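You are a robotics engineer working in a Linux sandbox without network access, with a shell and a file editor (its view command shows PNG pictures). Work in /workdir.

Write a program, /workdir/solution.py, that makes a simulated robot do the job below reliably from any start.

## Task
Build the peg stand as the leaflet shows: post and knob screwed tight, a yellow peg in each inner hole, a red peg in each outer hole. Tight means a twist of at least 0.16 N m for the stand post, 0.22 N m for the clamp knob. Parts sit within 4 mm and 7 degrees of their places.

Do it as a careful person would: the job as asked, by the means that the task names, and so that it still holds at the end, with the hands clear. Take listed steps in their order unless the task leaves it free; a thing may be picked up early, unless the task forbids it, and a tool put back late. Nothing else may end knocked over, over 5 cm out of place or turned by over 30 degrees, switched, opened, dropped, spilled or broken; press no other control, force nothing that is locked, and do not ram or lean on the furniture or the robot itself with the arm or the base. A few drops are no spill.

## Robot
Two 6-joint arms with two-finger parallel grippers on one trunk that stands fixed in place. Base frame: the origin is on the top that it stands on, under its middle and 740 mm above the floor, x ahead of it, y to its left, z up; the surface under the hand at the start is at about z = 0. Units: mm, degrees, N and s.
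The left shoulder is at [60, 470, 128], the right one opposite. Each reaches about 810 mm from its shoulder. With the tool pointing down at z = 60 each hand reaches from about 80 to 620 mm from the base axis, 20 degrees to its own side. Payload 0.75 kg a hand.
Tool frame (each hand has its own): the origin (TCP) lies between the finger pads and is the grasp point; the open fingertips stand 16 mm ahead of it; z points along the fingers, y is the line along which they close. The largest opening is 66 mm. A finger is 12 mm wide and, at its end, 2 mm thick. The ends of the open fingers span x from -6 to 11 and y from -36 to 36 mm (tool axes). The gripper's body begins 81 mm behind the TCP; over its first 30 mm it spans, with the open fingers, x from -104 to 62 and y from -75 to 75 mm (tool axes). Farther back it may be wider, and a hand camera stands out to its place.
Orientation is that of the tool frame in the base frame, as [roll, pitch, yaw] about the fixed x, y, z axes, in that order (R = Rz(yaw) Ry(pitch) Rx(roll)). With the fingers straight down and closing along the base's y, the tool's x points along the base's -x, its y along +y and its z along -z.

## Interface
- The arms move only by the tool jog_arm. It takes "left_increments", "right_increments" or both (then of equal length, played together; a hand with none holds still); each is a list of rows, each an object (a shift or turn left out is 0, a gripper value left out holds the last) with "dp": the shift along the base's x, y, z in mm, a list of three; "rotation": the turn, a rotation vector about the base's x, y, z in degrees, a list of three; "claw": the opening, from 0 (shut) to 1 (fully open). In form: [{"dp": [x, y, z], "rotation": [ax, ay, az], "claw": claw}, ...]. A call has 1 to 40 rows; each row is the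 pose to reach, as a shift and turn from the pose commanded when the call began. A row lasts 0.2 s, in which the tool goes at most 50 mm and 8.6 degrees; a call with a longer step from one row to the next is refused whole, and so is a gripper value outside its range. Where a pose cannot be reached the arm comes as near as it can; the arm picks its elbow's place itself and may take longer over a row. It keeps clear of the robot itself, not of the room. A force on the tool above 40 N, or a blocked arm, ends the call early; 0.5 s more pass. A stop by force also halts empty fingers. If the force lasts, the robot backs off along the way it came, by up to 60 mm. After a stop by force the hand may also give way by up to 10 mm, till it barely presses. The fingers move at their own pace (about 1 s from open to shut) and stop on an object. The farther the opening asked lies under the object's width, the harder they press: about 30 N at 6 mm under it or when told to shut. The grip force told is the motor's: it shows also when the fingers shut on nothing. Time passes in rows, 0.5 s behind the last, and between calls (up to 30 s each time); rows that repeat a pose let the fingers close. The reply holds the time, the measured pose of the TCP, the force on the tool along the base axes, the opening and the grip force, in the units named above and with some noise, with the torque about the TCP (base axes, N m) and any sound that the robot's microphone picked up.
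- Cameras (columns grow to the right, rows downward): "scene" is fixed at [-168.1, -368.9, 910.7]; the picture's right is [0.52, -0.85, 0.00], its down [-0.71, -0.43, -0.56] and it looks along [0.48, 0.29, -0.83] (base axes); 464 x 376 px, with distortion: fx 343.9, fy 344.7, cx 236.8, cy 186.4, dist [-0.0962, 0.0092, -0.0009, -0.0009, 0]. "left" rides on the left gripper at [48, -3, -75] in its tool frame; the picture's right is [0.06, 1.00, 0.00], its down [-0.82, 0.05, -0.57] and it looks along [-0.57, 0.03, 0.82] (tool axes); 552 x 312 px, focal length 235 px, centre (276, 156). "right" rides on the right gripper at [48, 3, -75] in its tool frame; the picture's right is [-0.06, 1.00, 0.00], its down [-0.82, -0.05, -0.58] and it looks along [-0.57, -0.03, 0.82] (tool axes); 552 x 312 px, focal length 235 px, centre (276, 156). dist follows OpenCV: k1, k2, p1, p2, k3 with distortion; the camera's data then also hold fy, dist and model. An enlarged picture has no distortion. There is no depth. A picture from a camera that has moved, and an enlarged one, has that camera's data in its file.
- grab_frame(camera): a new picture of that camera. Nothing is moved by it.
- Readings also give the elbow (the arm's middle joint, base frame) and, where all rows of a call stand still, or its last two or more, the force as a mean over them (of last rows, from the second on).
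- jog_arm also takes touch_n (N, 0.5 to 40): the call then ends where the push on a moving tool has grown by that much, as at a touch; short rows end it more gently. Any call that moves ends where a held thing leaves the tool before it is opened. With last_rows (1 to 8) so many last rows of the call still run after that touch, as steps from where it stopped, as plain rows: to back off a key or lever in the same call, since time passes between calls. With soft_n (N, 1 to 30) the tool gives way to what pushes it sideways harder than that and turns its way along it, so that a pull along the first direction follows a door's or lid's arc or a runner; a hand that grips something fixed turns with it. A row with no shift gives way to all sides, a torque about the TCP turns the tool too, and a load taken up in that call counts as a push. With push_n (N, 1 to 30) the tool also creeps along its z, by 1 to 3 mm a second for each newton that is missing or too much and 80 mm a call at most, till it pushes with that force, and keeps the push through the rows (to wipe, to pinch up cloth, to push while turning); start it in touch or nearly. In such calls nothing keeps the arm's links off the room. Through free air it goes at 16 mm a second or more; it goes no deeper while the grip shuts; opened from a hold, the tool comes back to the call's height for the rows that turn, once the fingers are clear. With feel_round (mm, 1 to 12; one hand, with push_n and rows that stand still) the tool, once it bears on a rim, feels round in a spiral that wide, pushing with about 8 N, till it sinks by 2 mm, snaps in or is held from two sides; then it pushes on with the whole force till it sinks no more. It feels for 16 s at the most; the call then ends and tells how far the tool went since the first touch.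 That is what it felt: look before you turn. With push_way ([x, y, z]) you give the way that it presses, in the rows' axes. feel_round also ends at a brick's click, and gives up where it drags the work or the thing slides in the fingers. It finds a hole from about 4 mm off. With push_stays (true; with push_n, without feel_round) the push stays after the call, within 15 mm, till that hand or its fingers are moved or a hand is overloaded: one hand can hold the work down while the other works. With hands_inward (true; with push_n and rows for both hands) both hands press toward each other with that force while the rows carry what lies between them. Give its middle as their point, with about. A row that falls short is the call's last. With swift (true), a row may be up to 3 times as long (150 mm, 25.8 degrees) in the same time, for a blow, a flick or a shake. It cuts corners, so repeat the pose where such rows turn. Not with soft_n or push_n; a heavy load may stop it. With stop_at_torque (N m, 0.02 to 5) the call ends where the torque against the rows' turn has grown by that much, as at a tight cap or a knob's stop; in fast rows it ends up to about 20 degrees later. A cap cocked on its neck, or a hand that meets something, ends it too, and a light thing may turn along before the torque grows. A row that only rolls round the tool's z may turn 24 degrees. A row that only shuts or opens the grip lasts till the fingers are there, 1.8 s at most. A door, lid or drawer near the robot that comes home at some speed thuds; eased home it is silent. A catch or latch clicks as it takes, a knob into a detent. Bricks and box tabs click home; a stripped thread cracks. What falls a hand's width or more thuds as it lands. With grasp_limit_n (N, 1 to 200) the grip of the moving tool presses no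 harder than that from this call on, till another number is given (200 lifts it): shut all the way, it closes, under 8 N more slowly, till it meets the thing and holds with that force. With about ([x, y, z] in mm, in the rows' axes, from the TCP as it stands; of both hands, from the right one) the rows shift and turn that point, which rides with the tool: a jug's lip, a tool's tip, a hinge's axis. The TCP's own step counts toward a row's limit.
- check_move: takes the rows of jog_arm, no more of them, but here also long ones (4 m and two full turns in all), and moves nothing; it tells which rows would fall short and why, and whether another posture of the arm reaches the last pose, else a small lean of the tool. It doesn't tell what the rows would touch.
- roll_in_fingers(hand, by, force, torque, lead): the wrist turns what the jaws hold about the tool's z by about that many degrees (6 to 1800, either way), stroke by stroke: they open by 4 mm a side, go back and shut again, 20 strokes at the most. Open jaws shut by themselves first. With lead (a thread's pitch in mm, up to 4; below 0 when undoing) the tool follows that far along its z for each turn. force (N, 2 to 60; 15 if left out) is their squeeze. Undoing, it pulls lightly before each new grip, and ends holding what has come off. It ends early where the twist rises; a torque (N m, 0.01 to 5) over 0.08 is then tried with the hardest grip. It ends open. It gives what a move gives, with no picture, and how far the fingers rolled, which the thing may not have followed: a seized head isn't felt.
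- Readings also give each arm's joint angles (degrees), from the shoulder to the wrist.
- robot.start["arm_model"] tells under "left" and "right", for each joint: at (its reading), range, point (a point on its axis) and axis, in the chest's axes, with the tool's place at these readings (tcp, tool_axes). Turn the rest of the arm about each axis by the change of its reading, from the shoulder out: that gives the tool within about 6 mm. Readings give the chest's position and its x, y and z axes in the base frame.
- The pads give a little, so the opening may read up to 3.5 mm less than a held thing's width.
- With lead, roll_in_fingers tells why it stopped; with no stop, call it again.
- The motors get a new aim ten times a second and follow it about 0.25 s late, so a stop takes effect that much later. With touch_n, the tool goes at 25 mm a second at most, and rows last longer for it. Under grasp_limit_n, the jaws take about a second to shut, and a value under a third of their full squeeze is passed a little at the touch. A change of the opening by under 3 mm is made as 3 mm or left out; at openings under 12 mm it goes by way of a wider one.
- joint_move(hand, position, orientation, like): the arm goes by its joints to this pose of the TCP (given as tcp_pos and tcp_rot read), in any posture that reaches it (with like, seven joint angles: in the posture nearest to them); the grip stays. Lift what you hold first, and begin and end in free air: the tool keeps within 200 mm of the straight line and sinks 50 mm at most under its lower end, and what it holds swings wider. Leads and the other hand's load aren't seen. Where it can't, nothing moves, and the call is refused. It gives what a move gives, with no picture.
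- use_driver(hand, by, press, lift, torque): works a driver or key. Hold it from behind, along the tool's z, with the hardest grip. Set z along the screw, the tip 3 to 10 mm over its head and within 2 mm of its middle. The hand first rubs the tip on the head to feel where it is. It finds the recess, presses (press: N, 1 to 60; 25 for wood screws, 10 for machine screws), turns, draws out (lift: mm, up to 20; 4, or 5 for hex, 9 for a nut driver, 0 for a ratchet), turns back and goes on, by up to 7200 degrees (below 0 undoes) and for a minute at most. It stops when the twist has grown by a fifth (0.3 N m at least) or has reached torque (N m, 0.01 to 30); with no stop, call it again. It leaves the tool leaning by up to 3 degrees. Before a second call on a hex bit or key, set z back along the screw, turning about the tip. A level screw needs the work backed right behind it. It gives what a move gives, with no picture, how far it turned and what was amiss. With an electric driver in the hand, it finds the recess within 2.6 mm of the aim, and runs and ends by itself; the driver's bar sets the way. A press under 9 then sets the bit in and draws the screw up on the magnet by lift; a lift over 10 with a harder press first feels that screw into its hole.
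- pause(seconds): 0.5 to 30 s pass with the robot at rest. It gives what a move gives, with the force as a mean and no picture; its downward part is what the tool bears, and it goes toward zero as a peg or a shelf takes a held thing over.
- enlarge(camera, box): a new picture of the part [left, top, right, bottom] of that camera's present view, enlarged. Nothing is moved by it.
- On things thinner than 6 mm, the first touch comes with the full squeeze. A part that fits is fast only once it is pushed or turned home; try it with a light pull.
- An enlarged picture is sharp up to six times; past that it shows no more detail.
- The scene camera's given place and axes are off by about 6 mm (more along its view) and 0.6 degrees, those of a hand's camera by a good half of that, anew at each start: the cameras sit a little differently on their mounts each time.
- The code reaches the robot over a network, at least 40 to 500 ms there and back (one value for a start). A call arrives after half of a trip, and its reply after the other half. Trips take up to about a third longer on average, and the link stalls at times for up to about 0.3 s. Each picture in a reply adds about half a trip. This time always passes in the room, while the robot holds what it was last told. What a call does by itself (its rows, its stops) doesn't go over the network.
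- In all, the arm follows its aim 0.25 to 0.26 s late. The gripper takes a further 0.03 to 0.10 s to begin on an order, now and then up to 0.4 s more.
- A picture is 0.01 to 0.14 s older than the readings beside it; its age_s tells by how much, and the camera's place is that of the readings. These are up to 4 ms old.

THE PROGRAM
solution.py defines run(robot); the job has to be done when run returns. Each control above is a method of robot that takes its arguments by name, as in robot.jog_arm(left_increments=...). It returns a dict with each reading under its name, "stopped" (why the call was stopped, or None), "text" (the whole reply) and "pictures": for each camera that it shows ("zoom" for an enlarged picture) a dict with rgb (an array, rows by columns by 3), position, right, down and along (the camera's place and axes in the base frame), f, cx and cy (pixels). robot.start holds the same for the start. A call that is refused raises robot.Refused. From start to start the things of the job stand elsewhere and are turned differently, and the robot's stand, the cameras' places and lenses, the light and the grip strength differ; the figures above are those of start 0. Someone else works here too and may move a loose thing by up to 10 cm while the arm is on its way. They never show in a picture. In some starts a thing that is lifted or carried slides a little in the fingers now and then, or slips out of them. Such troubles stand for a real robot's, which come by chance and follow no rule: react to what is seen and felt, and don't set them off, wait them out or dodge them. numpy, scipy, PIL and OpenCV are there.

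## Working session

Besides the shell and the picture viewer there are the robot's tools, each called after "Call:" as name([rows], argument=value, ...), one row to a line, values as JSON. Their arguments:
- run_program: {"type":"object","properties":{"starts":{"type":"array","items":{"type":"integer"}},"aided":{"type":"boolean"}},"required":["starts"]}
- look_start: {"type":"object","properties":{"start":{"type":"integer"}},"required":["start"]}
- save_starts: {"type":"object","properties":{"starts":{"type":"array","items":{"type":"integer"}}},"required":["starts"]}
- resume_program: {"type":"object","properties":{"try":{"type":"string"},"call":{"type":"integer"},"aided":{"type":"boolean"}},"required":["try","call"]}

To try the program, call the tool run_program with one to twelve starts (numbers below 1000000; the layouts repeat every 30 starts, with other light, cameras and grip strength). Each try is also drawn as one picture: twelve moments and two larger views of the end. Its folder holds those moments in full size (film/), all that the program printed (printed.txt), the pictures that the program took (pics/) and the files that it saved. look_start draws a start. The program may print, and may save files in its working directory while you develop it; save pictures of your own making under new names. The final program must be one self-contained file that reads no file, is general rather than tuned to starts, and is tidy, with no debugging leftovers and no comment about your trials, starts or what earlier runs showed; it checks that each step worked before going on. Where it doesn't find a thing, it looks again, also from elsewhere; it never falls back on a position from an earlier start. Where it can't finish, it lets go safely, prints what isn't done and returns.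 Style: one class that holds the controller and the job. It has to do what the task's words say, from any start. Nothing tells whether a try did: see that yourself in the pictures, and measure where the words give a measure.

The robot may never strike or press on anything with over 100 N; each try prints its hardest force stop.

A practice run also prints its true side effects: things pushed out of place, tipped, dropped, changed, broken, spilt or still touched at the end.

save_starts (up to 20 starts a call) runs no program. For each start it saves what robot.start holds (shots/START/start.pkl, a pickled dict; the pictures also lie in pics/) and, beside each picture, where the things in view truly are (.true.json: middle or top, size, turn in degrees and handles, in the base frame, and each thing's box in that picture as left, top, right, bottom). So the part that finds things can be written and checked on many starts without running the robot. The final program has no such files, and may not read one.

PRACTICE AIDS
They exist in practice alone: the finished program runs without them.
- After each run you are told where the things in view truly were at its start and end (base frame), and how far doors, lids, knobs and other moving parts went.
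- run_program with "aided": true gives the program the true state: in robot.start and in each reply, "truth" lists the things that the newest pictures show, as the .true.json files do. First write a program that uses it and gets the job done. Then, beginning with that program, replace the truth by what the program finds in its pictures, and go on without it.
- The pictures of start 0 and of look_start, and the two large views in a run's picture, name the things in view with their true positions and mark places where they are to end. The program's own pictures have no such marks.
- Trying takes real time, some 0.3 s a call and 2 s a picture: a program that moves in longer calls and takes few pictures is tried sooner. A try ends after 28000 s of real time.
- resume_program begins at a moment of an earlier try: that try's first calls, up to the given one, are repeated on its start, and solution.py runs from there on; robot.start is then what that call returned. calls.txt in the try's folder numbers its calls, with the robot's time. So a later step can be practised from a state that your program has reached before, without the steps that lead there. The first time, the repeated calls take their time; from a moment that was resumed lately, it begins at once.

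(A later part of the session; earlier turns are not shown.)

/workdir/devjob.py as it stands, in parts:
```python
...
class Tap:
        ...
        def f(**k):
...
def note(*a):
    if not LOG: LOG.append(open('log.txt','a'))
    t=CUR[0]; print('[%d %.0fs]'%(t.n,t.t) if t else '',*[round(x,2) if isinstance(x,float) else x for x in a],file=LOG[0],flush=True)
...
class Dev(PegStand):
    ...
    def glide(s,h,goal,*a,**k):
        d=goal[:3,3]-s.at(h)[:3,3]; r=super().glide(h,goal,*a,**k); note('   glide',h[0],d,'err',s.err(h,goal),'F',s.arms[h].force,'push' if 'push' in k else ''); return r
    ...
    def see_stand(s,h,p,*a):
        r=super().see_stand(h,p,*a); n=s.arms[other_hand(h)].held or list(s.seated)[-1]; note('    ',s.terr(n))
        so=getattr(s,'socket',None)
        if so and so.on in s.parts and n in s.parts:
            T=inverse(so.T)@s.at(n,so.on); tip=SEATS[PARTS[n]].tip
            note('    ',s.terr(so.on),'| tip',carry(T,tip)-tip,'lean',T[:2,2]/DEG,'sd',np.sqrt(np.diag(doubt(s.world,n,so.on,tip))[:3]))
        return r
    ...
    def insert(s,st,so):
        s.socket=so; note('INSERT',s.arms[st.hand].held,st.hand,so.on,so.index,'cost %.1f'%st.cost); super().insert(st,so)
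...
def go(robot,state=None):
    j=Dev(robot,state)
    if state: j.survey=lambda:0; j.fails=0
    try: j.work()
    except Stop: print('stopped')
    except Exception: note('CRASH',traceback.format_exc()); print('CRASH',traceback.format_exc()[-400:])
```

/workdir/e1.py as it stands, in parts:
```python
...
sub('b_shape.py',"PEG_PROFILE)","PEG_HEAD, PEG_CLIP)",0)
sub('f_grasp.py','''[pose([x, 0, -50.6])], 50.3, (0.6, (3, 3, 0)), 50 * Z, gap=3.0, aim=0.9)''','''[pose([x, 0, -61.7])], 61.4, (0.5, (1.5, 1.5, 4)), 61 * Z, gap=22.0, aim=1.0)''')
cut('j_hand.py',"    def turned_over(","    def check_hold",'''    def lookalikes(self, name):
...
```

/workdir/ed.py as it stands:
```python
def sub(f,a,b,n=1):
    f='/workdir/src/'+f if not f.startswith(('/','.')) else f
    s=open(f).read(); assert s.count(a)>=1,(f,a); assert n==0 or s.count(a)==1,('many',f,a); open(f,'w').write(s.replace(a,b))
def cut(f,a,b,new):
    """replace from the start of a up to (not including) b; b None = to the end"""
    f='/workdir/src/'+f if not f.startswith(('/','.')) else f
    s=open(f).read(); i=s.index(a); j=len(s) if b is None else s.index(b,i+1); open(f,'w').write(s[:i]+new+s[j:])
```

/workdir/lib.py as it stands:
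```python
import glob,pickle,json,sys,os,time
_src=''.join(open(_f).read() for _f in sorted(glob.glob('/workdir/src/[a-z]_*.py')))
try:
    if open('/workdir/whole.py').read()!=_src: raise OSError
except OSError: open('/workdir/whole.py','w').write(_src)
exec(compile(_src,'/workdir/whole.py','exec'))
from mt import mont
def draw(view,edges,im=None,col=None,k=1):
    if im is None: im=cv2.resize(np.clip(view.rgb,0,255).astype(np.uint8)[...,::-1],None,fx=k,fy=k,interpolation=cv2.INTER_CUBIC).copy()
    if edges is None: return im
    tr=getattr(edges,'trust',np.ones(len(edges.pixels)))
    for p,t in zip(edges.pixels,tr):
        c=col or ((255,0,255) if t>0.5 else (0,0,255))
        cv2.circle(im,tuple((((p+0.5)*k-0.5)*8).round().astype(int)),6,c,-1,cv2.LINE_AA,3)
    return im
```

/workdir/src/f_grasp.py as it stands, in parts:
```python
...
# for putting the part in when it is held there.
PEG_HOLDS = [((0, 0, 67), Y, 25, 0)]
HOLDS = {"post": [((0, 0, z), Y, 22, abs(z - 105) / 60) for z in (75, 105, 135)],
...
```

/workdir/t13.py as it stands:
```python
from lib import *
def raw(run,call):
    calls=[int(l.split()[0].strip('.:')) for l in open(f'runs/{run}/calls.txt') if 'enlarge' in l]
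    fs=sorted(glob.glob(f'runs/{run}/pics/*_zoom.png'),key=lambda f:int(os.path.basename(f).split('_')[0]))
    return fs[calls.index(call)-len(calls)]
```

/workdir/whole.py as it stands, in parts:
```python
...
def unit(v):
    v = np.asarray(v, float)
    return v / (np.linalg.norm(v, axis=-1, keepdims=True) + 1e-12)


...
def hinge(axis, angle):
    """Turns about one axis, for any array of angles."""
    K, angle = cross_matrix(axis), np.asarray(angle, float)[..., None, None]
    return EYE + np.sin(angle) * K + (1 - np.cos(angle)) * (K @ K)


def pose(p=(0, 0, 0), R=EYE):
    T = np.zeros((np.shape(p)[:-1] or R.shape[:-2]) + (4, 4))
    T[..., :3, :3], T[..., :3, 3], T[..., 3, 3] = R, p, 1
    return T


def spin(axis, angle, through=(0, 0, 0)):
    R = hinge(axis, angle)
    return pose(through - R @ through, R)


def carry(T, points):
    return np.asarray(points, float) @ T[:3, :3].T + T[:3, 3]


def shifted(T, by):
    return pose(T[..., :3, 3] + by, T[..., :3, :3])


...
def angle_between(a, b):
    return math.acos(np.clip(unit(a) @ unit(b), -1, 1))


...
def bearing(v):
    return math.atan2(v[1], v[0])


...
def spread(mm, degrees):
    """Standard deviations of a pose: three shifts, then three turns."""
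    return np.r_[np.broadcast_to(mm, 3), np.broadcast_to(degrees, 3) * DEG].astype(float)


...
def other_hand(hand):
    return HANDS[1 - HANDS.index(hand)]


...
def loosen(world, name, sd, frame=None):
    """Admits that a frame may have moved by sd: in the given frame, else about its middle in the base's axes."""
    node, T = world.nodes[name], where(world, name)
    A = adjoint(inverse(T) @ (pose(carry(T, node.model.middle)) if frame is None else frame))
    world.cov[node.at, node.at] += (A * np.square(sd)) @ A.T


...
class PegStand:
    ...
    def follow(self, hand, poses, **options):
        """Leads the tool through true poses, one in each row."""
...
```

```bash
cd /workdir && ./lg 036_start60 576 804 150 | grep -E "jaws . 41|yellow . true|push|TROUBLE|INSERT|tip" | sed -E 's/err .* dtilt [-0-9.]+//; s/sd .*//' | awk 'NR<=75'
```

```text
[576 1214s] yellow 3 true [228. 36. 327.] tilt 3 yaw -133 
[576 1214s] arm 2 true [227. 38. 252.] tilt 1 yaw 123  | tip [-1.1 1.8 84.6] lean [0.8 -1.2] 
[579 1216s] yellow 3 true [228. 35. 315.] tilt 2 yaw -133 
[579 1216s] arm 2 true [227. 38. 252.] tilt 1 yaw 123  | tip [-0.6 0.1 72.6] lean [0.2 0.1] 
[582 1224s] glide l [0.5 -0.2 -18.7] err [-0.6 1.1 0.9] [-0.1 0. 0.1] F [3.1 -7.6 3.3] push
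[583 1224s] yellow 3 true [228. 38. 293.] tilt 2 yaw -133 
[583 1224s] arm 2 true [227. 38. 252.] tilt 1 yaw 123  | tip [2. 0.3 50.9] lean [0.3 -0.4] 
[584 1227s] glide l [1.8 -2.4 -28.8] err [0.6 0.6 0.1] [-0. -0.3 -0.] F [2.1 -1.6 3.5] push
[585 1227s] yellow 3 true [231. 36. 264.] tilt 2 yaw -133 
[585 1227s] arm 2 true [228. 38. 252.] tilt 1 yaw 123  | tip [0.2 -1.3 21.1] lean [0.2 0.1] 
[586 1230s] jaws l 41.0 -> 41.3 0.1
[588 1232s] yellow 3 true [230. 36. 252.] tilt 2 yaw -131 
[588 1232s] arm 2 true [228. 38. 252.] tilt 2 yaw 122  | tip [0. -0.4 -0.1] lean [0.3 0.7] 
[590 1240s] jaws r 41.0 -> 41.0 0.1
[595 1256s] yellow 1 true [274. -254. 46.] tilt 0 yaw -97 
[597 1259s] yellow 1 true [274. -254. 46.] tilt 0 yaw -97 
[602 1267s] yellow 1 true [275. -255. 106.] tilt 1 yaw -97 
[602 1267s] INSERT yellow 1 right arm 3 0 cost 0.0
[606 1279s] yellow 1 true [333. 9. 328.] tilt 0 yaw 153 
[609 1286s] yellow 1 true [333. 9. 328.] tilt 0 yaw 153 
[609 1286s] arm 3 true [337. 14. 252.] tilt 1 yaw 33  | tip [-3.5 -2.2 85.8] lean [-1.1 -1.1] 
[612 1289s] yellow 1 true [336. 14. 316.] tilt 1 yaw 153 
[612 1289s] arm 3 true [337. 14. 252.] tilt 1 yaw 33  | tip [1.1 0.5 73.8] lean [-0.1 -0.1] 
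[615 1295s] glide r [-0.2 -0.3 -17.1] err [-0.4 0.4 0.5] [-0.1 -0. 0.2] F [5.5 9.8 4.] push
[616 1295s] yellow 1 true [335. 13. 292.] tilt 1 yaw 153 
[616 1295s] arm 3 true [337. 14. 252.] tilt 1 yaw 33  | tip [0.3 -0.1 50.] lean [-0. -0.] 
[617 1299s] glide r [-0.7 -0.5 -28.] err [-0.4 0.2 -0.3] [0.1 0. 0.2] F [5.9 8.9 3.2] push
[618 1299s] yellow 1 true [334. 13. 264.] tilt 1 yaw 153 
[618 1299s] arm 3 true [337. 14. 252.] tilt 1 yaw 33  | tip [-0.1 -0.1 21.4] lean [-0.1 -0.] 
[619 1301s] jaws r 41.0 -> 41.4 0.2
[621 1303s] yellow 1 true [334. 13. 248.] tilt 1 yaw 153 
[621 1303s] arm 3 true [337. 14. 252.] tilt 1 yaw 33  | tip [0.3 0.8 4.5] lean [0.3 -2.1] 
[625 1313s] yellow 1 true [334. 13. 248.] tilt 1 yaw 153 
[625 1313s] arm 3 true [337. 14. 252.] tilt 1 yaw 33  | tip [0.3 0.8 4.5] lean [-0.9 -1.4] 
[628 1318s] yellow 1 true [334. 13. 248.] tilt 1 yaw 153 
[628 1318s] arm 3 true [337. 14. 252.] tilt 1 yaw 33  | tip [-0.2 -0.2 4.4] lean [-1. -0.2] 
[628 1318s] TROUBLE the yellow 1 does not sit in its place ['fit_part', 'insert', 'insert', 'check_seat']
[632 1330s] jaws r 41.0 -> 41.4 0.1
[636 1341s] yellow 1 true [334. 13. 248.] tilt 1 yaw 153 
[638 1344s] yellow 1 true [334. 13. 248.] tilt 1 yaw 153 
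[644 1354s] yellow 1 true [334. 14. 304.] tilt 1 yaw 154 
[644 1354s] INSERT yellow 1 right arm 1 0 cost 0.0
[646 1356s] yellow 1 true [312. -93. 331.] tilt 3 yaw 154 
[649 1364s] yellow 1 true [312. -93. 331.] tilt 3 yaw 154 
[649 1364s] arm 1 true [314. -94. 252.] tilt 1 yaw -56  | tip [-1.3 -3.3 89.1] lean [0.1 2.4] 
[652 1366s] yellow 1 true [315. -93. 317.] tilt 1 yaw 154 
[652 1366s] arm 1 true [314. -94. 252.] tilt 1 yaw -56  | tip [1.5 0.5 74.4] lean [-0.1 0.6] 
[655 1373s] glide r [-0.2 0.3 -19.] err [0.5 -0.5 0.1] [0.1 -0.2 0.2] F [4.6 7.1 4.7] push
[656 1373s] yellow 1 true [313. -92. 292.] tilt 1 yaw 154 
[656 1373s] arm 1 true [314. -94. 252.] tilt 2 yaw -56  | tip [-0.1 0.4 49.5] lean [0.2 -0.3] 
[657 1377s] glide r [-0.4 0.6 -27.5] err [0.6 0.1 -1.3] [0.2 -0.3 -0.] F [4.1 6.4 3.9] push
[658 1377s] yellow 1 true [314. -91. 263.] tilt 1 yaw 154 
[658 1377s] arm 1 true [314. -94. 252.] tilt 1 yaw -56  | tip [0.9 1.1 20.7] lean [-0.3 -0.2] 
[659 1379s] jaws r 41.0 -> 41.3 0.0
[661 1381s] yellow 1 true [312. -91. 250.] tilt 2 yaw 164 
[661 1381s] arm 1 true [314. -94. 252.] tilt 1 yaw -56  | tip [0.8 1. 6.8] lean [0.1 -1.9] 
[666 1394s] yellow 1 true [312. -91. 250.] tilt 2 yaw 164 
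[666 1394s] arm 1 true [314. -94. 252.] tilt 1 yaw -56  | tip [-0.1 1.1 6.8] lean [-0.1 -2.6] 
[672 1409s] yellow 1 true [312. -91. 250.] tilt 2 yaw 164 
[672 1409s] arm 1 true [314. -94. 252.] tilt 1 yaw -56  | tip [1.7 0.3 6.9] lean [-0.5 -0.7] 
[672 1409s] TROUBLE the yellow 1 does not sit in its place ['fit_part', 'insert', 'insert', 'check_seat']
[677 1422s] jaws r 41.0 -> 41.3 0.1
[680 1430s] yellow 1 true [312. -91. 250.] tilt 2 yaw 164 
[682 1433s] yellow 1 true [312. -91. 250.] tilt 2 yaw 164 
[686 1440s] yellow 1 true [311. -91. 305.] tilt 2 yaw 161 
[686 1440s] INSERT yellow 1 right arm 1 0 cost 0.0
[689 1447s] yellow 1 true [312. -89. 315.] tilt 0 yaw 104 
[692 1454s] yellow 1 true [312. -89. 315.] tilt 0 yaw 104 
[692 1454s] arm 1 true [312. -95. 256.] tilt 2 yaw -59  | tip [-3.6 2.4 69.1] lean [3.3 -0.1] 
[695 1456s] yellow 1 true [311. -92. 321.] tilt 3 yaw 104 
[695 1456s] arm 1 true [312. -95. 256.] tilt 2 yaw -59  | tip [2.7 1. 75.1] lean [-1.2 -0.7] 
[698 1463s] glide r [0.3 -0.7 -17.3] err [0.6 -0.6 -1.8] [-0.3 -0.8 0.3] F [3.9 7.7 5.] push
[699 1463s] yellow 1 true [311. -92. 294.] tilt 3 yaw 105 
[699 1463s] arm 1 true [312. -95. 252.] tilt 1 yaw -59  | tip [0.5 0.9 47.9] lean [-0.5 -0.1] 
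[700 1466s] glide r [-0. -1.7 -25.9] err [0.5 0.6 -1.1] [-0.3 -0.4 0.2] F [2.6 7.1 4.1] push
```

```bash
cd /workdir && sed -n 1,190p src/b_shape.py | grep -n -i -E "peg|arm|hole" ; ls runs/036_start60 | head -30; ls runs/036_start60/pics | sed -n 1,5p; cat rawv.py
```

```text
102:PEG_HEAD = [(6.3, 45), (8.15, 50), (8.15, 61.4), (12.5, 61.4), (12.5, 72.2), (9.2, 76)]
103:PEG_CLIP = [block(-4.5, 4.5, -6.5, 6.5, 8.5, 46), block(-4.5, 4.5, -6.5, 6.5, 0, 8.5) * ([[1, 0.54, 1], [1, 1, 1]] * 4)]
115:    "arm": shape(WHITE, circles=[(8.9, z, x, 0) for z in (-0.3, -11.6) for x in (63, 115)],
118:    "red": shape(RED, PEG_HEAD, PEG_CLIP),
119:    "yellow": shape(YELLOW, PEG_HEAD, PEG_CLIP),
128:FOREARM_BODY, UPPER_ARM_BODY = body([block(-36, 36, -36, 36, -20, 300)]), body([block(-40, 50, -40, 40, -40, 330)])
129:FOREARM_BODY.skin = skin(FOREARM_BODY.solids, 15.0)
calls.pkl
calls.txt
ck_01.pkl
ck_02.pkl
ck_03.pkl
ck_04.pkl
ck_05.pkl
ck_06.pkl
ck_07.pkl
ck_08.pkl
ck_09.pkl
ck_10.pkl
ck_11.pkl
ck_12.pkl
ck_13.pkl
ck_14.pkl
ck_15.pkl
ck_16.pkl
ck_17.pkl
ck_18.pkl
ck_19.pkl
ck_20.pkl
film
film.png
leads.pkl
log.txt
o
pics
printed.txt
sights.pkl
000_left.json
000_left.png
000_right.json
000_right.png
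000_scene.json
"""rawv.py run:call[:x0,y0,x1,y1] ... -> v/m.png"""
from t13 import *
ims=[]
for a in sys.argv[1:]:
    p=a.split(':'); im=cv2.imread(raw(p[0],int(p[1])))
    if len(p)>2:
        x0,y0,x1,y1=map(float,p[2].split(',')); h,w=im.shape[:2]; im=im[int(y0*h):int(y1*h),int(x0*w):int(x1*w)]
    im=(255*(im/255.)**0.7).astype(np.uint8); im=cv2.resize(im,(800,452),interpolation=cv2.INTER_CUBIC)
    cv2.putText(im,a[:20],(5,15),0,0.5,(0,0,255),1); ims.append(im)
if len(ims)%2 and len(ims)>1: ims.append(0*ims[0])
cv2.imwrite('v/m.png',np.vstack([np.hstack(ims[i:i+2]) for i in range(0,len(ims),2)]))
```

```bash
cd /workdir && rm -f v/m.png; python rawv.py 036_start60:549:0.25,0.2,0.75,0.7 036_start60:588:0.25,0.2,0.75,0.7 036_start60:621:0.25,0.2,0.75,0.7 036_start60:661:0.25,0.2,0.75,0.7; ls -la v/m.png; sed -n 95,125p src/b_shape.py
```

```text
-rw-r--r-- 1 agent agent 1477081 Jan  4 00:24 v/m.png
    model.slack = slack
    return model


GREEN, WHITE, RED, YELLOW = (-1, 1, 0), (0.2, 0.3, 0.5), (1, -1, 0), (0.5, 0.5, -1)
WOOD, BLACK = (1, 0, -0.7), (-0.33,) * 3
QUARTERS = [spin(Z, k * math.pi / 2) for k in range(4)]
PEG_HEAD = [(6.3, 45), (8.15, 50), (8.15, 61.4), (12.5, 61.4), (12.5, 72.2), (9.2, 76)]
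PEG_CLIP = [block(-4.5, 4.5, -6.5, 6.5, 8.5, 46), block(-4.5, 4.5, -6.5, 6.5, 0, 8.5) * ([[1, 0.54, 1], [1, 1, 1]] * 4)]
FOOT_RADIUS, DISH_RADIUS, STEEL_RADIUS = 85, 81, 4
RIM = np.array([ring(radius, z, 24) for radius in (DISH_RADIUS + 0.7, FOOT_RADIUS) for z in (12, 21.7)])
SHAPES = {
    "foot": shape(GREEN, [(FOOT_RADIUS, 0), (FOOT_RADIUS, 12), (24, 12), (12, 26), (3.6, 26), (3.6, 40)], slack=0.25,
                  circles=[(FOOT_RADIUS, 21.7), (DISH_RADIUS, 21.7), (DISH_RADIUS, 12)],
                  walls=[RIM[:, [i - 1, i]].reshape(-1, 3) for i in range(24)]),
    "post": shape(WHITE, [(11.2, 0), (11.2, 192), (16.3, 198), (16.3, 200), (3.05, 200), (3.05, 245.5), (2.2, 246.5)]),
    "hub": shape(GREEN, [(10.4, 21.6), (10.4, 34)], circles=[(4.4, 34), (4.4, 0)],
                 blocks=[carry(Q, block(-29, 29, -8.5, 8.5, 0, 22)) for Q in QUARTERS[:2]],
                 pockets=[carry(Q, block(11.8, 25.4, -5.4, 5.4, 4, 22)) for Q in QUARTERS]),
    "knob": shape(GREEN, [(24.2, 0.2), (24.2, 4.1), (15.9, 4.1), (15.9, 19.6)], circles=[(4.2, 19.6), (4.2, 0.2)]),
    "arm": shape(WHITE, circles=[(8.9, z, x, 0) for z in (-0.3, -11.6) for x in (63, 115)],
                 blocks=[block(33, 133, -13.5, 13.5, -11.6, -0.3), block(0, 33, -7.4, 7.4, -11.6, -0.3),
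                         block(0, 12.9, -5.1, 5.1, -29.6, -11.6)]),
    "red": shape(RED, PEG_HEAD, PEG_CLIP),
    "yellow": shape(YELLOW, PEG_HEAD, PEG_CLIP),
}
for _model in SHAPES.values():
    _model.skin = np.vstack([skin(_model.solids, max(5.0, _model.radius / 16)), _model.points[::5]])

PALM = [block(-36, 36, -75, 75, -135, -81), block(-104, -36, -28, 28, -135, -81), block(30, 62, -16, 16, -112, -66),
        block(-36, 36, -36, 36, -235, -135)]
```

View /workdir/v/m.png

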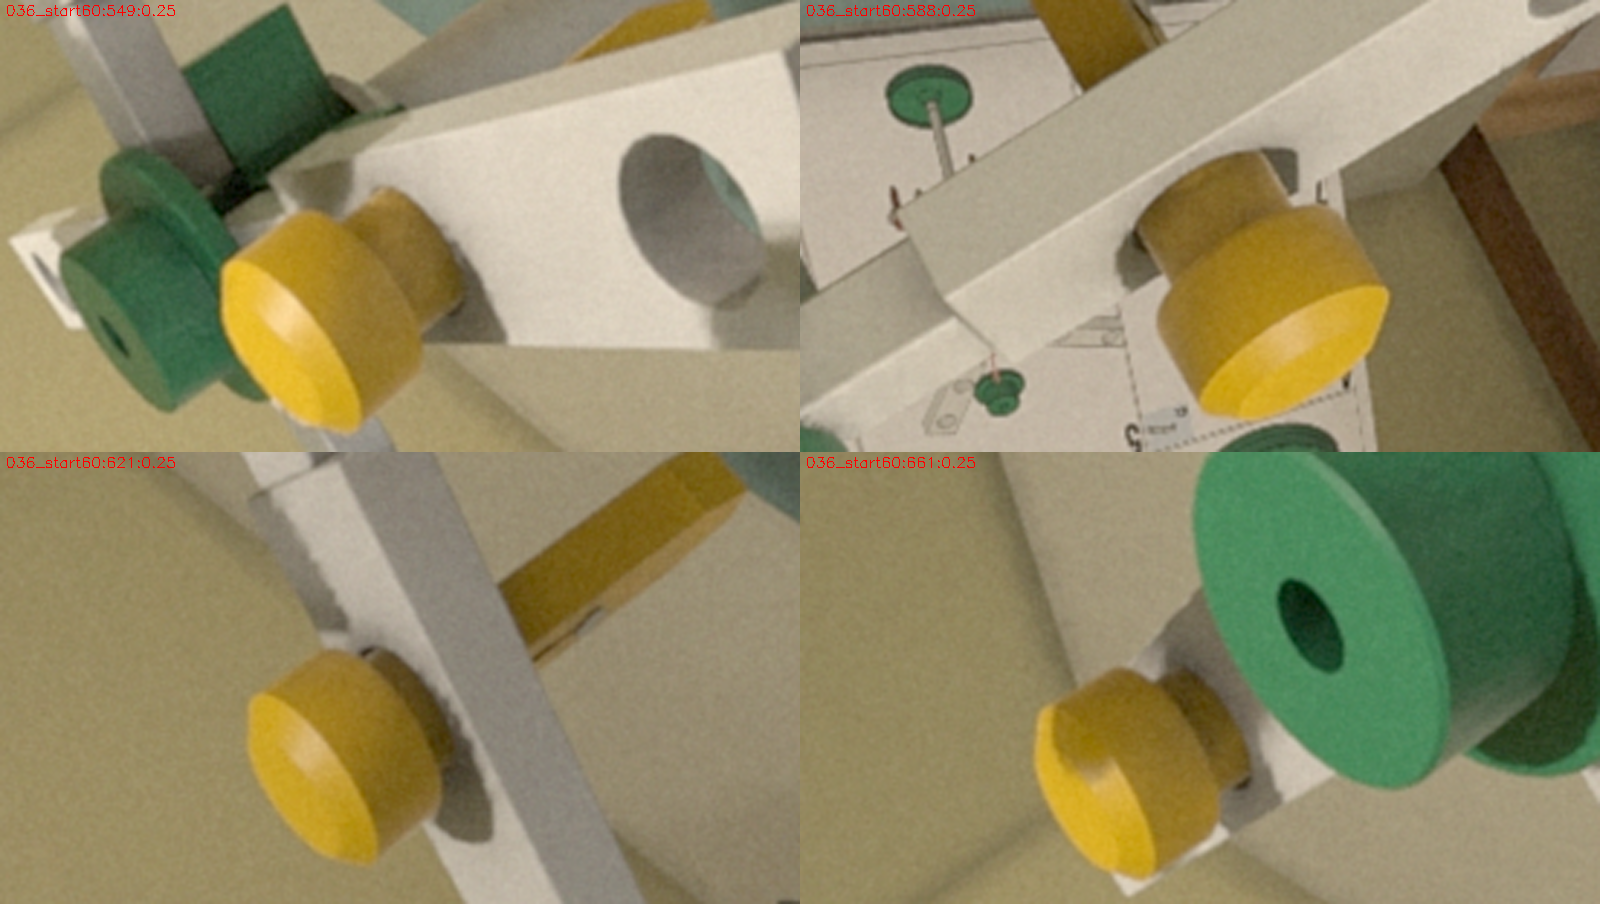

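```bash
cd /workdir && for r in "64 540 573" "71 545 576" "73 530 600" "75 520 639"; do set -- $r; echo "== $1"; ./lg 036_start$1 $2 $3 150 | grep -E "jaws . 41|yellow . true|push|TROUBLE|INSERT|tip" | sed -E 's/err .* dtilt [-0-9.]+//; s/sd .*//; s/ [0-9]+s\]/]/' | awk '/push/{p=1} /TROUBLE|INSERT/{p=0; print} p' | awk '!s[substr($0,6,45)]++' | head -36; done
```

```text
== 64
[543] INSERT yellow 3 right arm 4 0 cost 0.0
[558] glide r [-0.2 0.4 -19.2] err [0.7 -0. 1.5] [0.4 -0.3 0.1] F [3.1 5. 5.5] push
[559] yellow 3 true [284. -99. 294.] tilt 2 yaw -29 
[559] arm 4 true [283. -101. 252.] tilt 2 yaw -74  | tip [0.3 1.3 52.5] lean [0.3 -0.7] 
[560] glide r [-0.9 1.2 -30.4] err [0.5 0.3 1.8] [0.5 -0.2 -0.1] F [0. -1.7 3.5] push
[561] yellow 3 true [283. -97. 266.] tilt 2 yaw -29 
[562] jaws r 41.0 -> 40.5 0.1
[564] yellow 3 true [283. -98. 266.] tilt 2 yaw -29 
[564] arm 4 true [283. -101. 252.] tilt 1 yaw -74  | tip [-6.2 1.3 -10.8] lean [6.9 -2.3] 
[573] TROUBLE the yellow 3 is not where it was ['fit_part', 'insert', 'insert', 'check_seat', 'lose']
== 71
[548] INSERT yellow 2 right arm 2 0 cost 0.0
[562] glide r [0.3 -0.4 -17.2] err [-1.1 0.4 -0.7] [-0.1 0.1 0.2] F [4.1 12.4 5.4] push
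[563] yellow 2 true [222. 39. 291.] tilt 2 yaw 163 
[563] arm 2 true [222. 41. 252.] tilt 2 yaw 119  | tip [1.1 1.2 49.3] lean [-0.5 -0.1] 
[564] glide r [1.7 -0.5 -27.3] err [-0.6 -1.1 7.5] [1.1 -0.5 0.1] F [3.7 9.4 7.2] push
[565] yellow 2 true [223. 38. 271.] tilt 2 yaw 163 
[565] arm 2 true [222. 41. 251.] tilt 3 yaw 119  | tip [-0.8 -0.9 29.2] lean [-1.7 1.] 
[566] jaws r 41.0 -> 40.6 0.1
[568] yellow 2 true [223. 38. 272.] tilt 1 yaw 163 
[568] arm 2 true [222. 41. 251.] tilt 2 yaw 119  | tip [0. 0. -0.] lean [-0. -0.] 
[576] TROUBLE the yellow 2 is not where it was ['fit_part', 'insert', 'insert', 'check_seat', 'lose']
== 73
[530] INSERT yellow 3 right arm 1 0 cost 0.0
[544] glide r [-0.4 -0.2 -17.4] err [0.4 -1.2 0.7] [0. -0.2 -0.1] F [7.5 11.1 6.8] push
[545] yellow 3 true [321. -8. 292.] tilt 1 yaw 159 
[545] arm 1 true [323. -6. 252.] tilt 1 yaw 23  | tip [-0.4 -1.2 50.2] lean [0.4 0.2] 
[546] glide r [-1.1 0.7 -28.2] err [0.1 -0.5 1.8] [0.1 0. -0.1] F [7.3 9.6 4.5] push
[547] yellow 3 true [321. -8. 266.] tilt 1 yaw 159 
[547] arm 1 true [324. -7. 252.] tilt 1 yaw 22  | tip [-0.1 0.2 23.6] lean [0.1 -0.1] 
[548] jaws r 41.0 -> 40.6 0.0
[550] yellow 3 true [321. -8. 257.] tilt 1 yaw 159 
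[557] TROUBLE the yellow 3 does not sit in its place ['fit_part', 'insert', 'insert', 'check_seat']
[571] INSERT yellow 3 left arm 2 0 cost 0.0
[585] glide l [0.3 -0.3 -13.3] err [-0.2 0.5 2.7] [-0.2 0.1 0.1] F [2.9 -6.5 5.9] push
[586] yellow 3 true [219. 32. 294.] tilt 2 yaw 159 
[586] arm 2 true [219. 35. 252.] tilt 2 yaw 114  | tip [0.1 -0.3 52.3] lean [-0.2 0.3] 
[587] glide l [0.8 -0.4 -30.3] err [1. 0.7 8.4] [-0.8 -0.3 0.2] F [0.7 -1.2 8.2] push
[588] yellow 3 true [220. 33. 272.] tilt 1 yaw 159 
[588] arm 2 true [219. 36. 252.] tilt 2 yaw 114  | tip [0.2 -0.7 29.7] lean [-0.1 -0.7] 
[589] jaws l 41.0 -> 40.6 0.1
[591] yellow 3 true [220. 33. 273.] tilt 1 yaw 159 
[591] arm 2 true [219. 35. 252.] tilt 1 yaw 114  | tip [-0. -0. -0.] lean [0. 0.] 
[600] TROUBLE the yellow 3 is not where it was ['fit_part', 'insert', 'insert', 'check_seat', 'lose']
== 75
[524] INSERT yellow 2 right arm 3 0 cost 0.0
[538] glide r [0.4 -0.4 -19.1] err [0.2 1.1 -2.6] [0.1 -0.2 0.1] F [3.9 11.7 5.3] push
[539] yellow 2 true [266. 18. 290.] tilt 2 yaw 173 
[539] arm 3 true [265. 20. 252.] tilt 2 yaw 114  | tip [0.5 -0.2 47.2] lean [-0. 0.] 
[540] glide r [0.6 -1.1 -25.2] err [0.7 0.6 -2.] [0.1 0. -0.] F [4. 10.5 5.7] push
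[541] yellow 2 true [267. 18. 262.] tilt 2 yaw 173 
[542] jaws r 41.0 -> 41.3 0.1
[544] yellow 2 true [267. 17. 252.] tilt 1 yaw 167 
[544] arm 3 true [266. 20. 252.] tilt 2 yaw 114  | tip [1.2 0. 9.] lean [-2.2 -0.1] 
[552] TROUBLE the yellow 2 does not sit in its place ['fit_part', 'insert', 'insert', 'check_seat']
[566] INSERT yellow 2 left arm 3 0 cost 0.0
[577] glide l [0.4 -0.3 -15.6] err [-1.3 -0.8 1.5] [-0.3 0. -0.4] F [2.5 -9.4 4.5] push
[578] yellow 2 true [266. 18. 293.] tilt 2 yaw 174 
[578] arm 3 true [267. 20. 252.] tilt 1 yaw 112  | tip [0.5 0.6 51.1] lean [-0.1 0.4] 
[579] glide l [1.8 -0.4 -29.1] err [0.9 -0.5 1.5] [0.2 0.2 -0.1] F [-0.6 -1.3 3.6] push
[580] yellow 2 true [269. 17. 265.] tilt 2 yaw 174 
[580] arm 3 true [266. 20. 252.] tilt 1 yaw 112  | tip [-1. -0.7 22.4] lean [0.1 -0.6] 
[581] jaws l 41.0 -> 41.1 0.1
[583] yellow 2 true [269. 17. 253.] tilt 2 yaw 169 
[583] arm 3 true [267. 20. 252.] tilt 2 yaw 112  | tip [-0.4 -1.3 9.8] lean [0.8 -1.4] 
[623] glide l [-0.2 1. -14.7] err [-1. -0.6 0.6] [-0.1 -0. -0.4] F [4.3 -9.3 5.4] push
[624] yellow 2 true [267. 13. 297.] tilt 4 yaw 172 
[624] arm 3 true [266. 20. 252.] tilt 2 yaw 113  | tip [0.5 2.3 50.9] lean [-0.1 -0.1] 
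[625] glide l [1.7 2.5 -28.8] err [-1. 1.6 10.1] [-1.3 -0.5 -0.2] F [2. -7.7 7.4] push
[626] yellow 2 true [268. 16. 278.] tilt 2 yaw 172 
[626] arm 3 true [266. 20. 251.] tilt 2 yaw 113  | tip [-0.2 0.9 31.3] lean [1.9 -0.6] 
[627] glide l [-0.2 0.7 -11.3] err [-0.6 0.5 9.9] [-1.5 -0.7 -0.3] F [3. -6.1 6.9] push
[628] yellow 2 true [267. 17. 277.] tilt 1 yaw 171 
[628] arm 3 true [266. 20. 251.] tilt 3 yaw 113  | tip [-0.3 0.8 29.9] lean [3.6 -0.6] 
[629] jaws l 41.0 -> 41.3 0.0
[631] yellow 2 true [267. 17. 278.] tilt 2 yaw 171 
[639] TROUBLE the yellow 2 is not where it was ['fit_part', 'insert', 'insert', 'check_seat', 'lose']
```

```bash
cd /workdir && rm -f v/m.png; python rawv.py 036_start71:568:0.2,0.15,0.8,0.75 036_start73:591:0.2,0.15,0.8,0.75 036_start75:631:0.2,0.15,0.8,0.75 036_start64:564:0.2,0.15,0.8,0.75; ls -la v/m.png
```

```text
Traceback (most recent call last):
  File "/workdir/rawv.py", line 5, in <module>
    p=a.split(':'); im=cv2.imread(raw(p[0],int(p[1])))
                                  ~~~^^^^^^^^^^^^^^^^
  File "/workdir/t13.py", line 5, in raw
    return fs[calls.index(call)-len(calls)]
              ~~~~~~~~~~~^^^^^^
ValueError: 564 is not in list
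ls: cannot access 'v/m.png': No such file or directory
```

View /workdir/v/m.png

```text
The path /workdir/v/m.png does not exist. Please provide a valid path.
```

```bash
cd /workdir && head -8 t13.py; ls runs/036_start64/o | tail -22 | tr '\n' ' '; ls runs/036_start64/pics | tail -4; grep -c enlarge runs/036_start64/calls.txt; grep -n "^56[2-5]" runs/036_start64/calls.txt | cut -c1-100
```

```text
from lib import *
def raw(run,call):
    calls=[int(l.split()[0].strip('.:')) for l in open(f'runs/{run}/calls.txt') if 'enlarge' in l]
    fs=sorted(glob.glob(f'runs/{run}/pics/*_zoom.png'),key=lambda f:int(os.path.basename(f).split('_')[0]))
    return fs[calls.index(call)-len(calls)]
0554.jpg 0555.jpg 0559.jpg 0561.jpg 0564.jpg 0568.jpg 0573.jpg 0574.jpg 0578.jpg 0580.jpg 0582.jpg 0584.jpg 0586.jpg 0589.jpg 0592.jpg 0595.jpg 0598.jpg 0601.jpg 0604.jpg 0607.jpg 0608.jpg 0609.jpg 662_zoom.json
662_zoom.png
664_zoom.json
664_zoom.png
145
562:562 957.6 s jog_arm
563:563 957.7 s enlarge
564:564 959.0 s jog_arm
565:565 964.2 s jog_arm
```

```bash
cd /workdir && rm -f v/m.png; python rawv.py 036_start71:568:0.2,0.15,0.8,0.75 036_start73:591:0.2,0.15,0.8,0.75 036_start75:631:0.2,0.15,0.8,0.75 036_start64:563:0.2,0.15,0.8,0.75; ls -la v/m.png
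```

```text
-rw-r--r-- 1 agent agent 1593192 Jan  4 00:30 v/m.png
```

View /workdir/v/m.png

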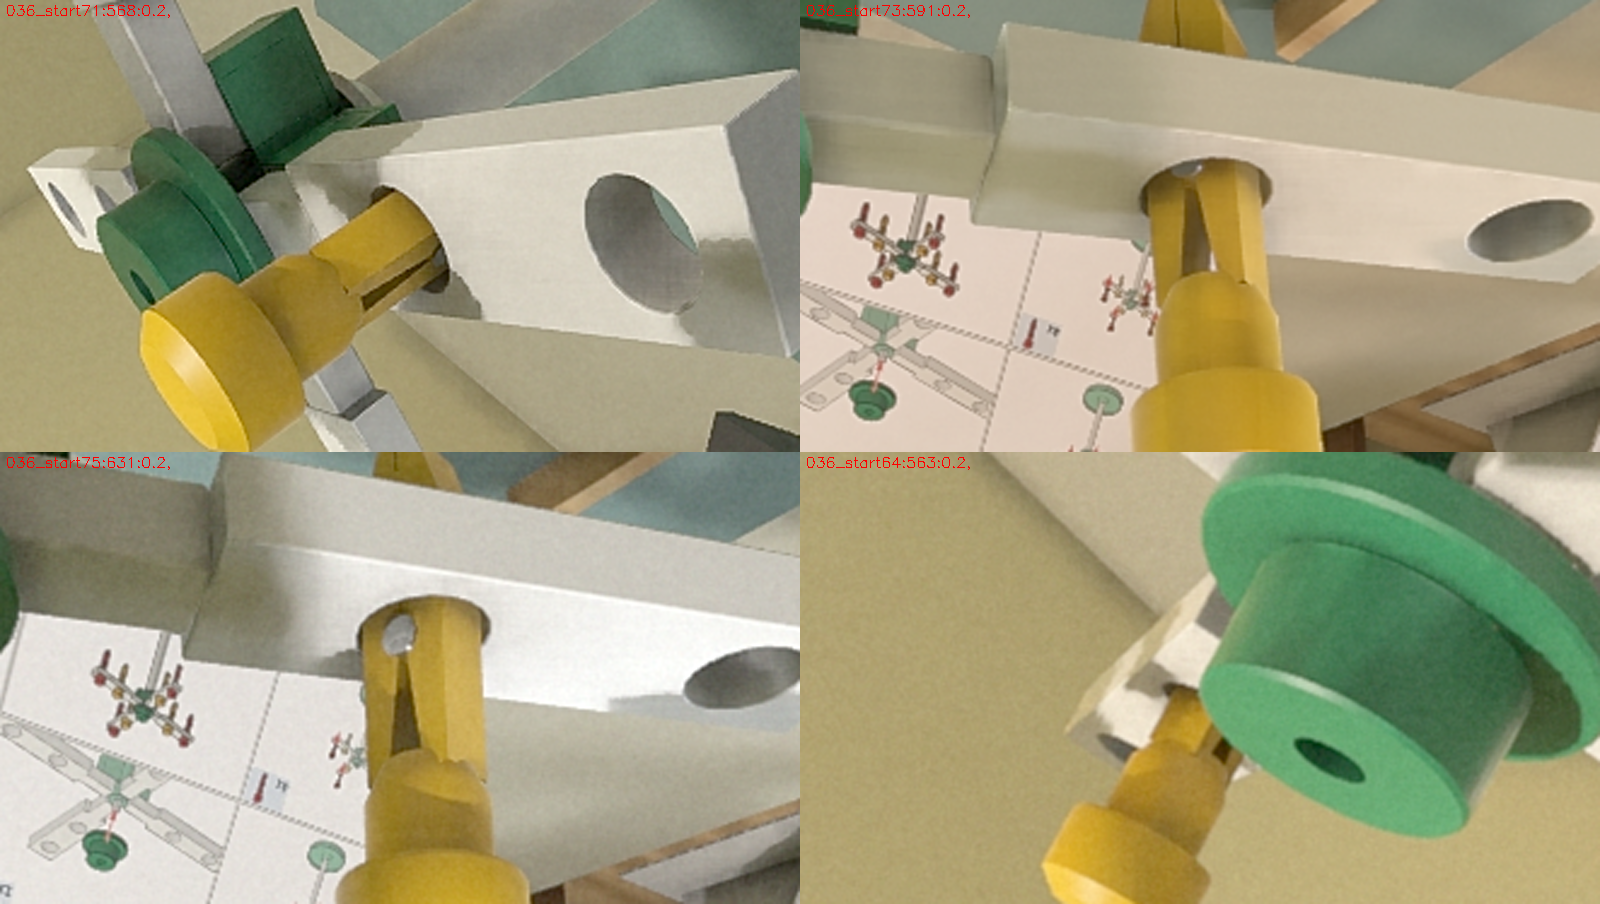

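```bash
cd /workdir && cp -r src src_bak3 && python - <<'E'
from ed import *
sub('f_grasp.py','PEG_HOLDS = [((0, 0, 67), Y, 25, 0)]','PEG_HOLDS = [((0, 0, 71), Y, 25, 0)]')
E
cat > exp1.py <<'E'
from devjob import *
import devjob
class Exp(Dev):
    def let_go(s,hand,parent):
        name=s.arms[hand].held
        if PARTS[name] in('red','yellow') and parent.startswith('arm'):
            so=s.socket; rng=np.random.default_rng(s.robot.n); helper=other_hand(hand)
            def rest(): return s.at(so.on)@so.T@pose(0*Z,hinge(Z,bearing(s.at(name,so.on)[:3,0])))
            def see():
                loosen(s.world,'foot',spread(0.7,(0.2,0.2,0.5))); loosen(s.world,name,spread((1,0.1,1),(0.5,1.5,0.5)),s.at(hand))
                s.see_stand(helper,carry(rest(),61*Z))
            far=unit(s.at(hand)[:3,2]*[1,1,0]); side=np.cross(Z,far)
            note('EXP tilt',angle_between(s.at(hand)[:3,2],-Z)/DEG)
            trials=[(m,u,0,0) for m in(0,1.5) for u in(2,0,-2)]+[(m,0,v,t) for m in(0,1.5) for v,t in((2,0),(0,2))]+[(1.5,-1,0,0)]
            for k,(m,u,v,t) in enumerate(trials):
                if k%4==0 or k==len(trials)-1:
                    PegStand.glide(s,hand,rest()@pose(48*Z)@s.at(hand,name),pace=5); see()
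                R=rest(); G=s.at(hand,name); ax=hinge(Z,rng.uniform(0,6.3))@X
                tool=lambda h,u=u: shifted(R@spin(ax,t*DEG,56*Z)@pose(h*Z)@G,u*far+v*side)
                height=lambda:(inverse(R)@s.at(name))[2,3]
                PegStand.glide(s,hand,tool(50),pace=5)
                out=[];fails=0
                while height()>3 and len(out)<9 and fails<3:
                    h0=height(); h1=max(0,h0-11); uu=u if not fails else -2
                    s.follow(hand,[shifted(tool(h0+(h1-h0)*i/6,uu),m*(i<6)*(far*-math.sin(i*1.26)+side*math.cos(i*1.26))) for i in range(1,7)],push=0*Z)
                    lag=height()-h1; fails+=lag>4
                    out.append('%.0f(%.1f %.1f)%s'%(height(),lag,s.arms[hand].force[2],'!'*int(lag>4)))
                note('EXP',m,u,v,t,' '.join(out))
            see()
        super().let_go(hand,parent)
devjob.Dev=Exp
E
grep checkpoint runs/036_start60/log.txt | sed -n 12,15p
cat > solution.py <<'E'
import sys; sys.path.insert(0,'/workdir')
import devjob, lib, exp1
def run(robot):
    lib.STOP_FAILS=4; lib.STOP_AT=None
    devjob.go(robot, state='/workdir/runs/036_start60/ck_14.pkl')
E
python -c "import solution"
```

```text
[491 1052s] checkpoint 12 call 491
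[514 1090s] checkpoint 13 call 514
[559 1174s] checkpoint 14 call 559
[588 1232s] checkpoint 15 call 588
```

```bash
cd /workdir && sed -i 's/ck_14/ck_13/' solution.py && cat solution.py | tail -1
```

```text
    devjob.go(robot, state='/workdir/runs/036_start60/ck_13.pkl')
```

Call:
resume_program(try="036_start60", call=514, aided=true)

```text
start 60: the program ran to its end; ended at 2954 s after 924 calls; force stops 0; side effects: none; picture: runs/037_start60/film.png
truly, at the start (base frame, mm): weighted foot middle [201.0, -35.0, 28.0], turned 25.0 degrees; arm hub middle [485.0, -194.0, 25.0], turned 166.0 degrees; peg arm middle [205.0, 163.0, 10.0], turned -53.0 degrees; yellow hanging peg middle [211.0, -197.0, 46.0], turned -96.0 degrees; red hanging peg middle [200.0, -296.0, 46.0], turned -96.0 degrees; peg arm middle [311.0, 236.0, 27.0], turned -96.0 degrees; yellow hanging peg middle [270.0, -254.0, 46.0], turned -96.0 degrees; red hanging peg middle [206.0, -246.0, 46.0], turned -96.0 degrees; peg arm middle [370.0, 230.0, 27.0], turned -96.0 degrees; yellow hanging peg middle [259.0, -353.0, 46.0], turned -96.0 degrees; red hanging peg middle [276.0, -204.0, 46.0], turned -96.0 degrees; peg arm middle [431.0, 296.0, 17.0], turned 85.0 degrees; yellow hanging peg middle [194.0, -346.0, 46.0], turned -96.0 degrees; red hanging peg middle [265.0, -303.0, 46.0], turned -96.0 degrees; stand post middle [412.0, -165.0, 22.0], turned -158.0 degrees; clamp knob middle [381.0, -296.0, 18.0], turned -96.0 degrees
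truly, at the end (base frame, mm): weighted foot middle [268.0, -29.0, 28.0], turned 23.0 degrees; peg arm middle [201.0, -70.0, 252.0], turned -149.0 degrees; yellow hanging peg middle [333.0, 7.0, 245.0], turned -46.0 degrees; red hanging peg middle [204.0, -297.0, 46.0], turned -97.0 degrees; peg arm middle [227.0, 38.0, 252.0], turned 121.0 degrees; yellow hanging peg middle [201.0, -70.0, 287.0], turned 173.0 degrees; red hanging peg middle [209.0, -247.0, 46.0], turned -97.0 degrees; peg arm middle [336.0, 9.0, 252.0], turned 28.0 degrees; yellow hanging peg middle [229.0, 35.0, 244.0], turned -164.0 degrees; red hanging peg middle [383.0, 28.0, 284.0], turned 168.0 degrees; peg arm middle [309.0, -96.0, 252.0], turned -59.0 degrees; yellow hanging peg middle [307.0, -95.0, 283.0], turned -16.0 degrees; red hanging peg middle [268.0, -304.0, 46.0], turned -97.0 degrees; stand post middle [268.0, -29.0, 157.0], turned -137.0 degrees; clamp knob middle [268.0, -29.0, 278.0], turned 64.0 degrees; peg stand board middle [357.0, -23.0, 27.0], turned -97.0 degrees
Trying again: the yellow 2 does not sit in its place.
Trying again: the yellow 3 does not sit in its place.
Trying again: the yellow 4 does not sit in its place.
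Trying again: the red 2 is not where it was.
stopped
```

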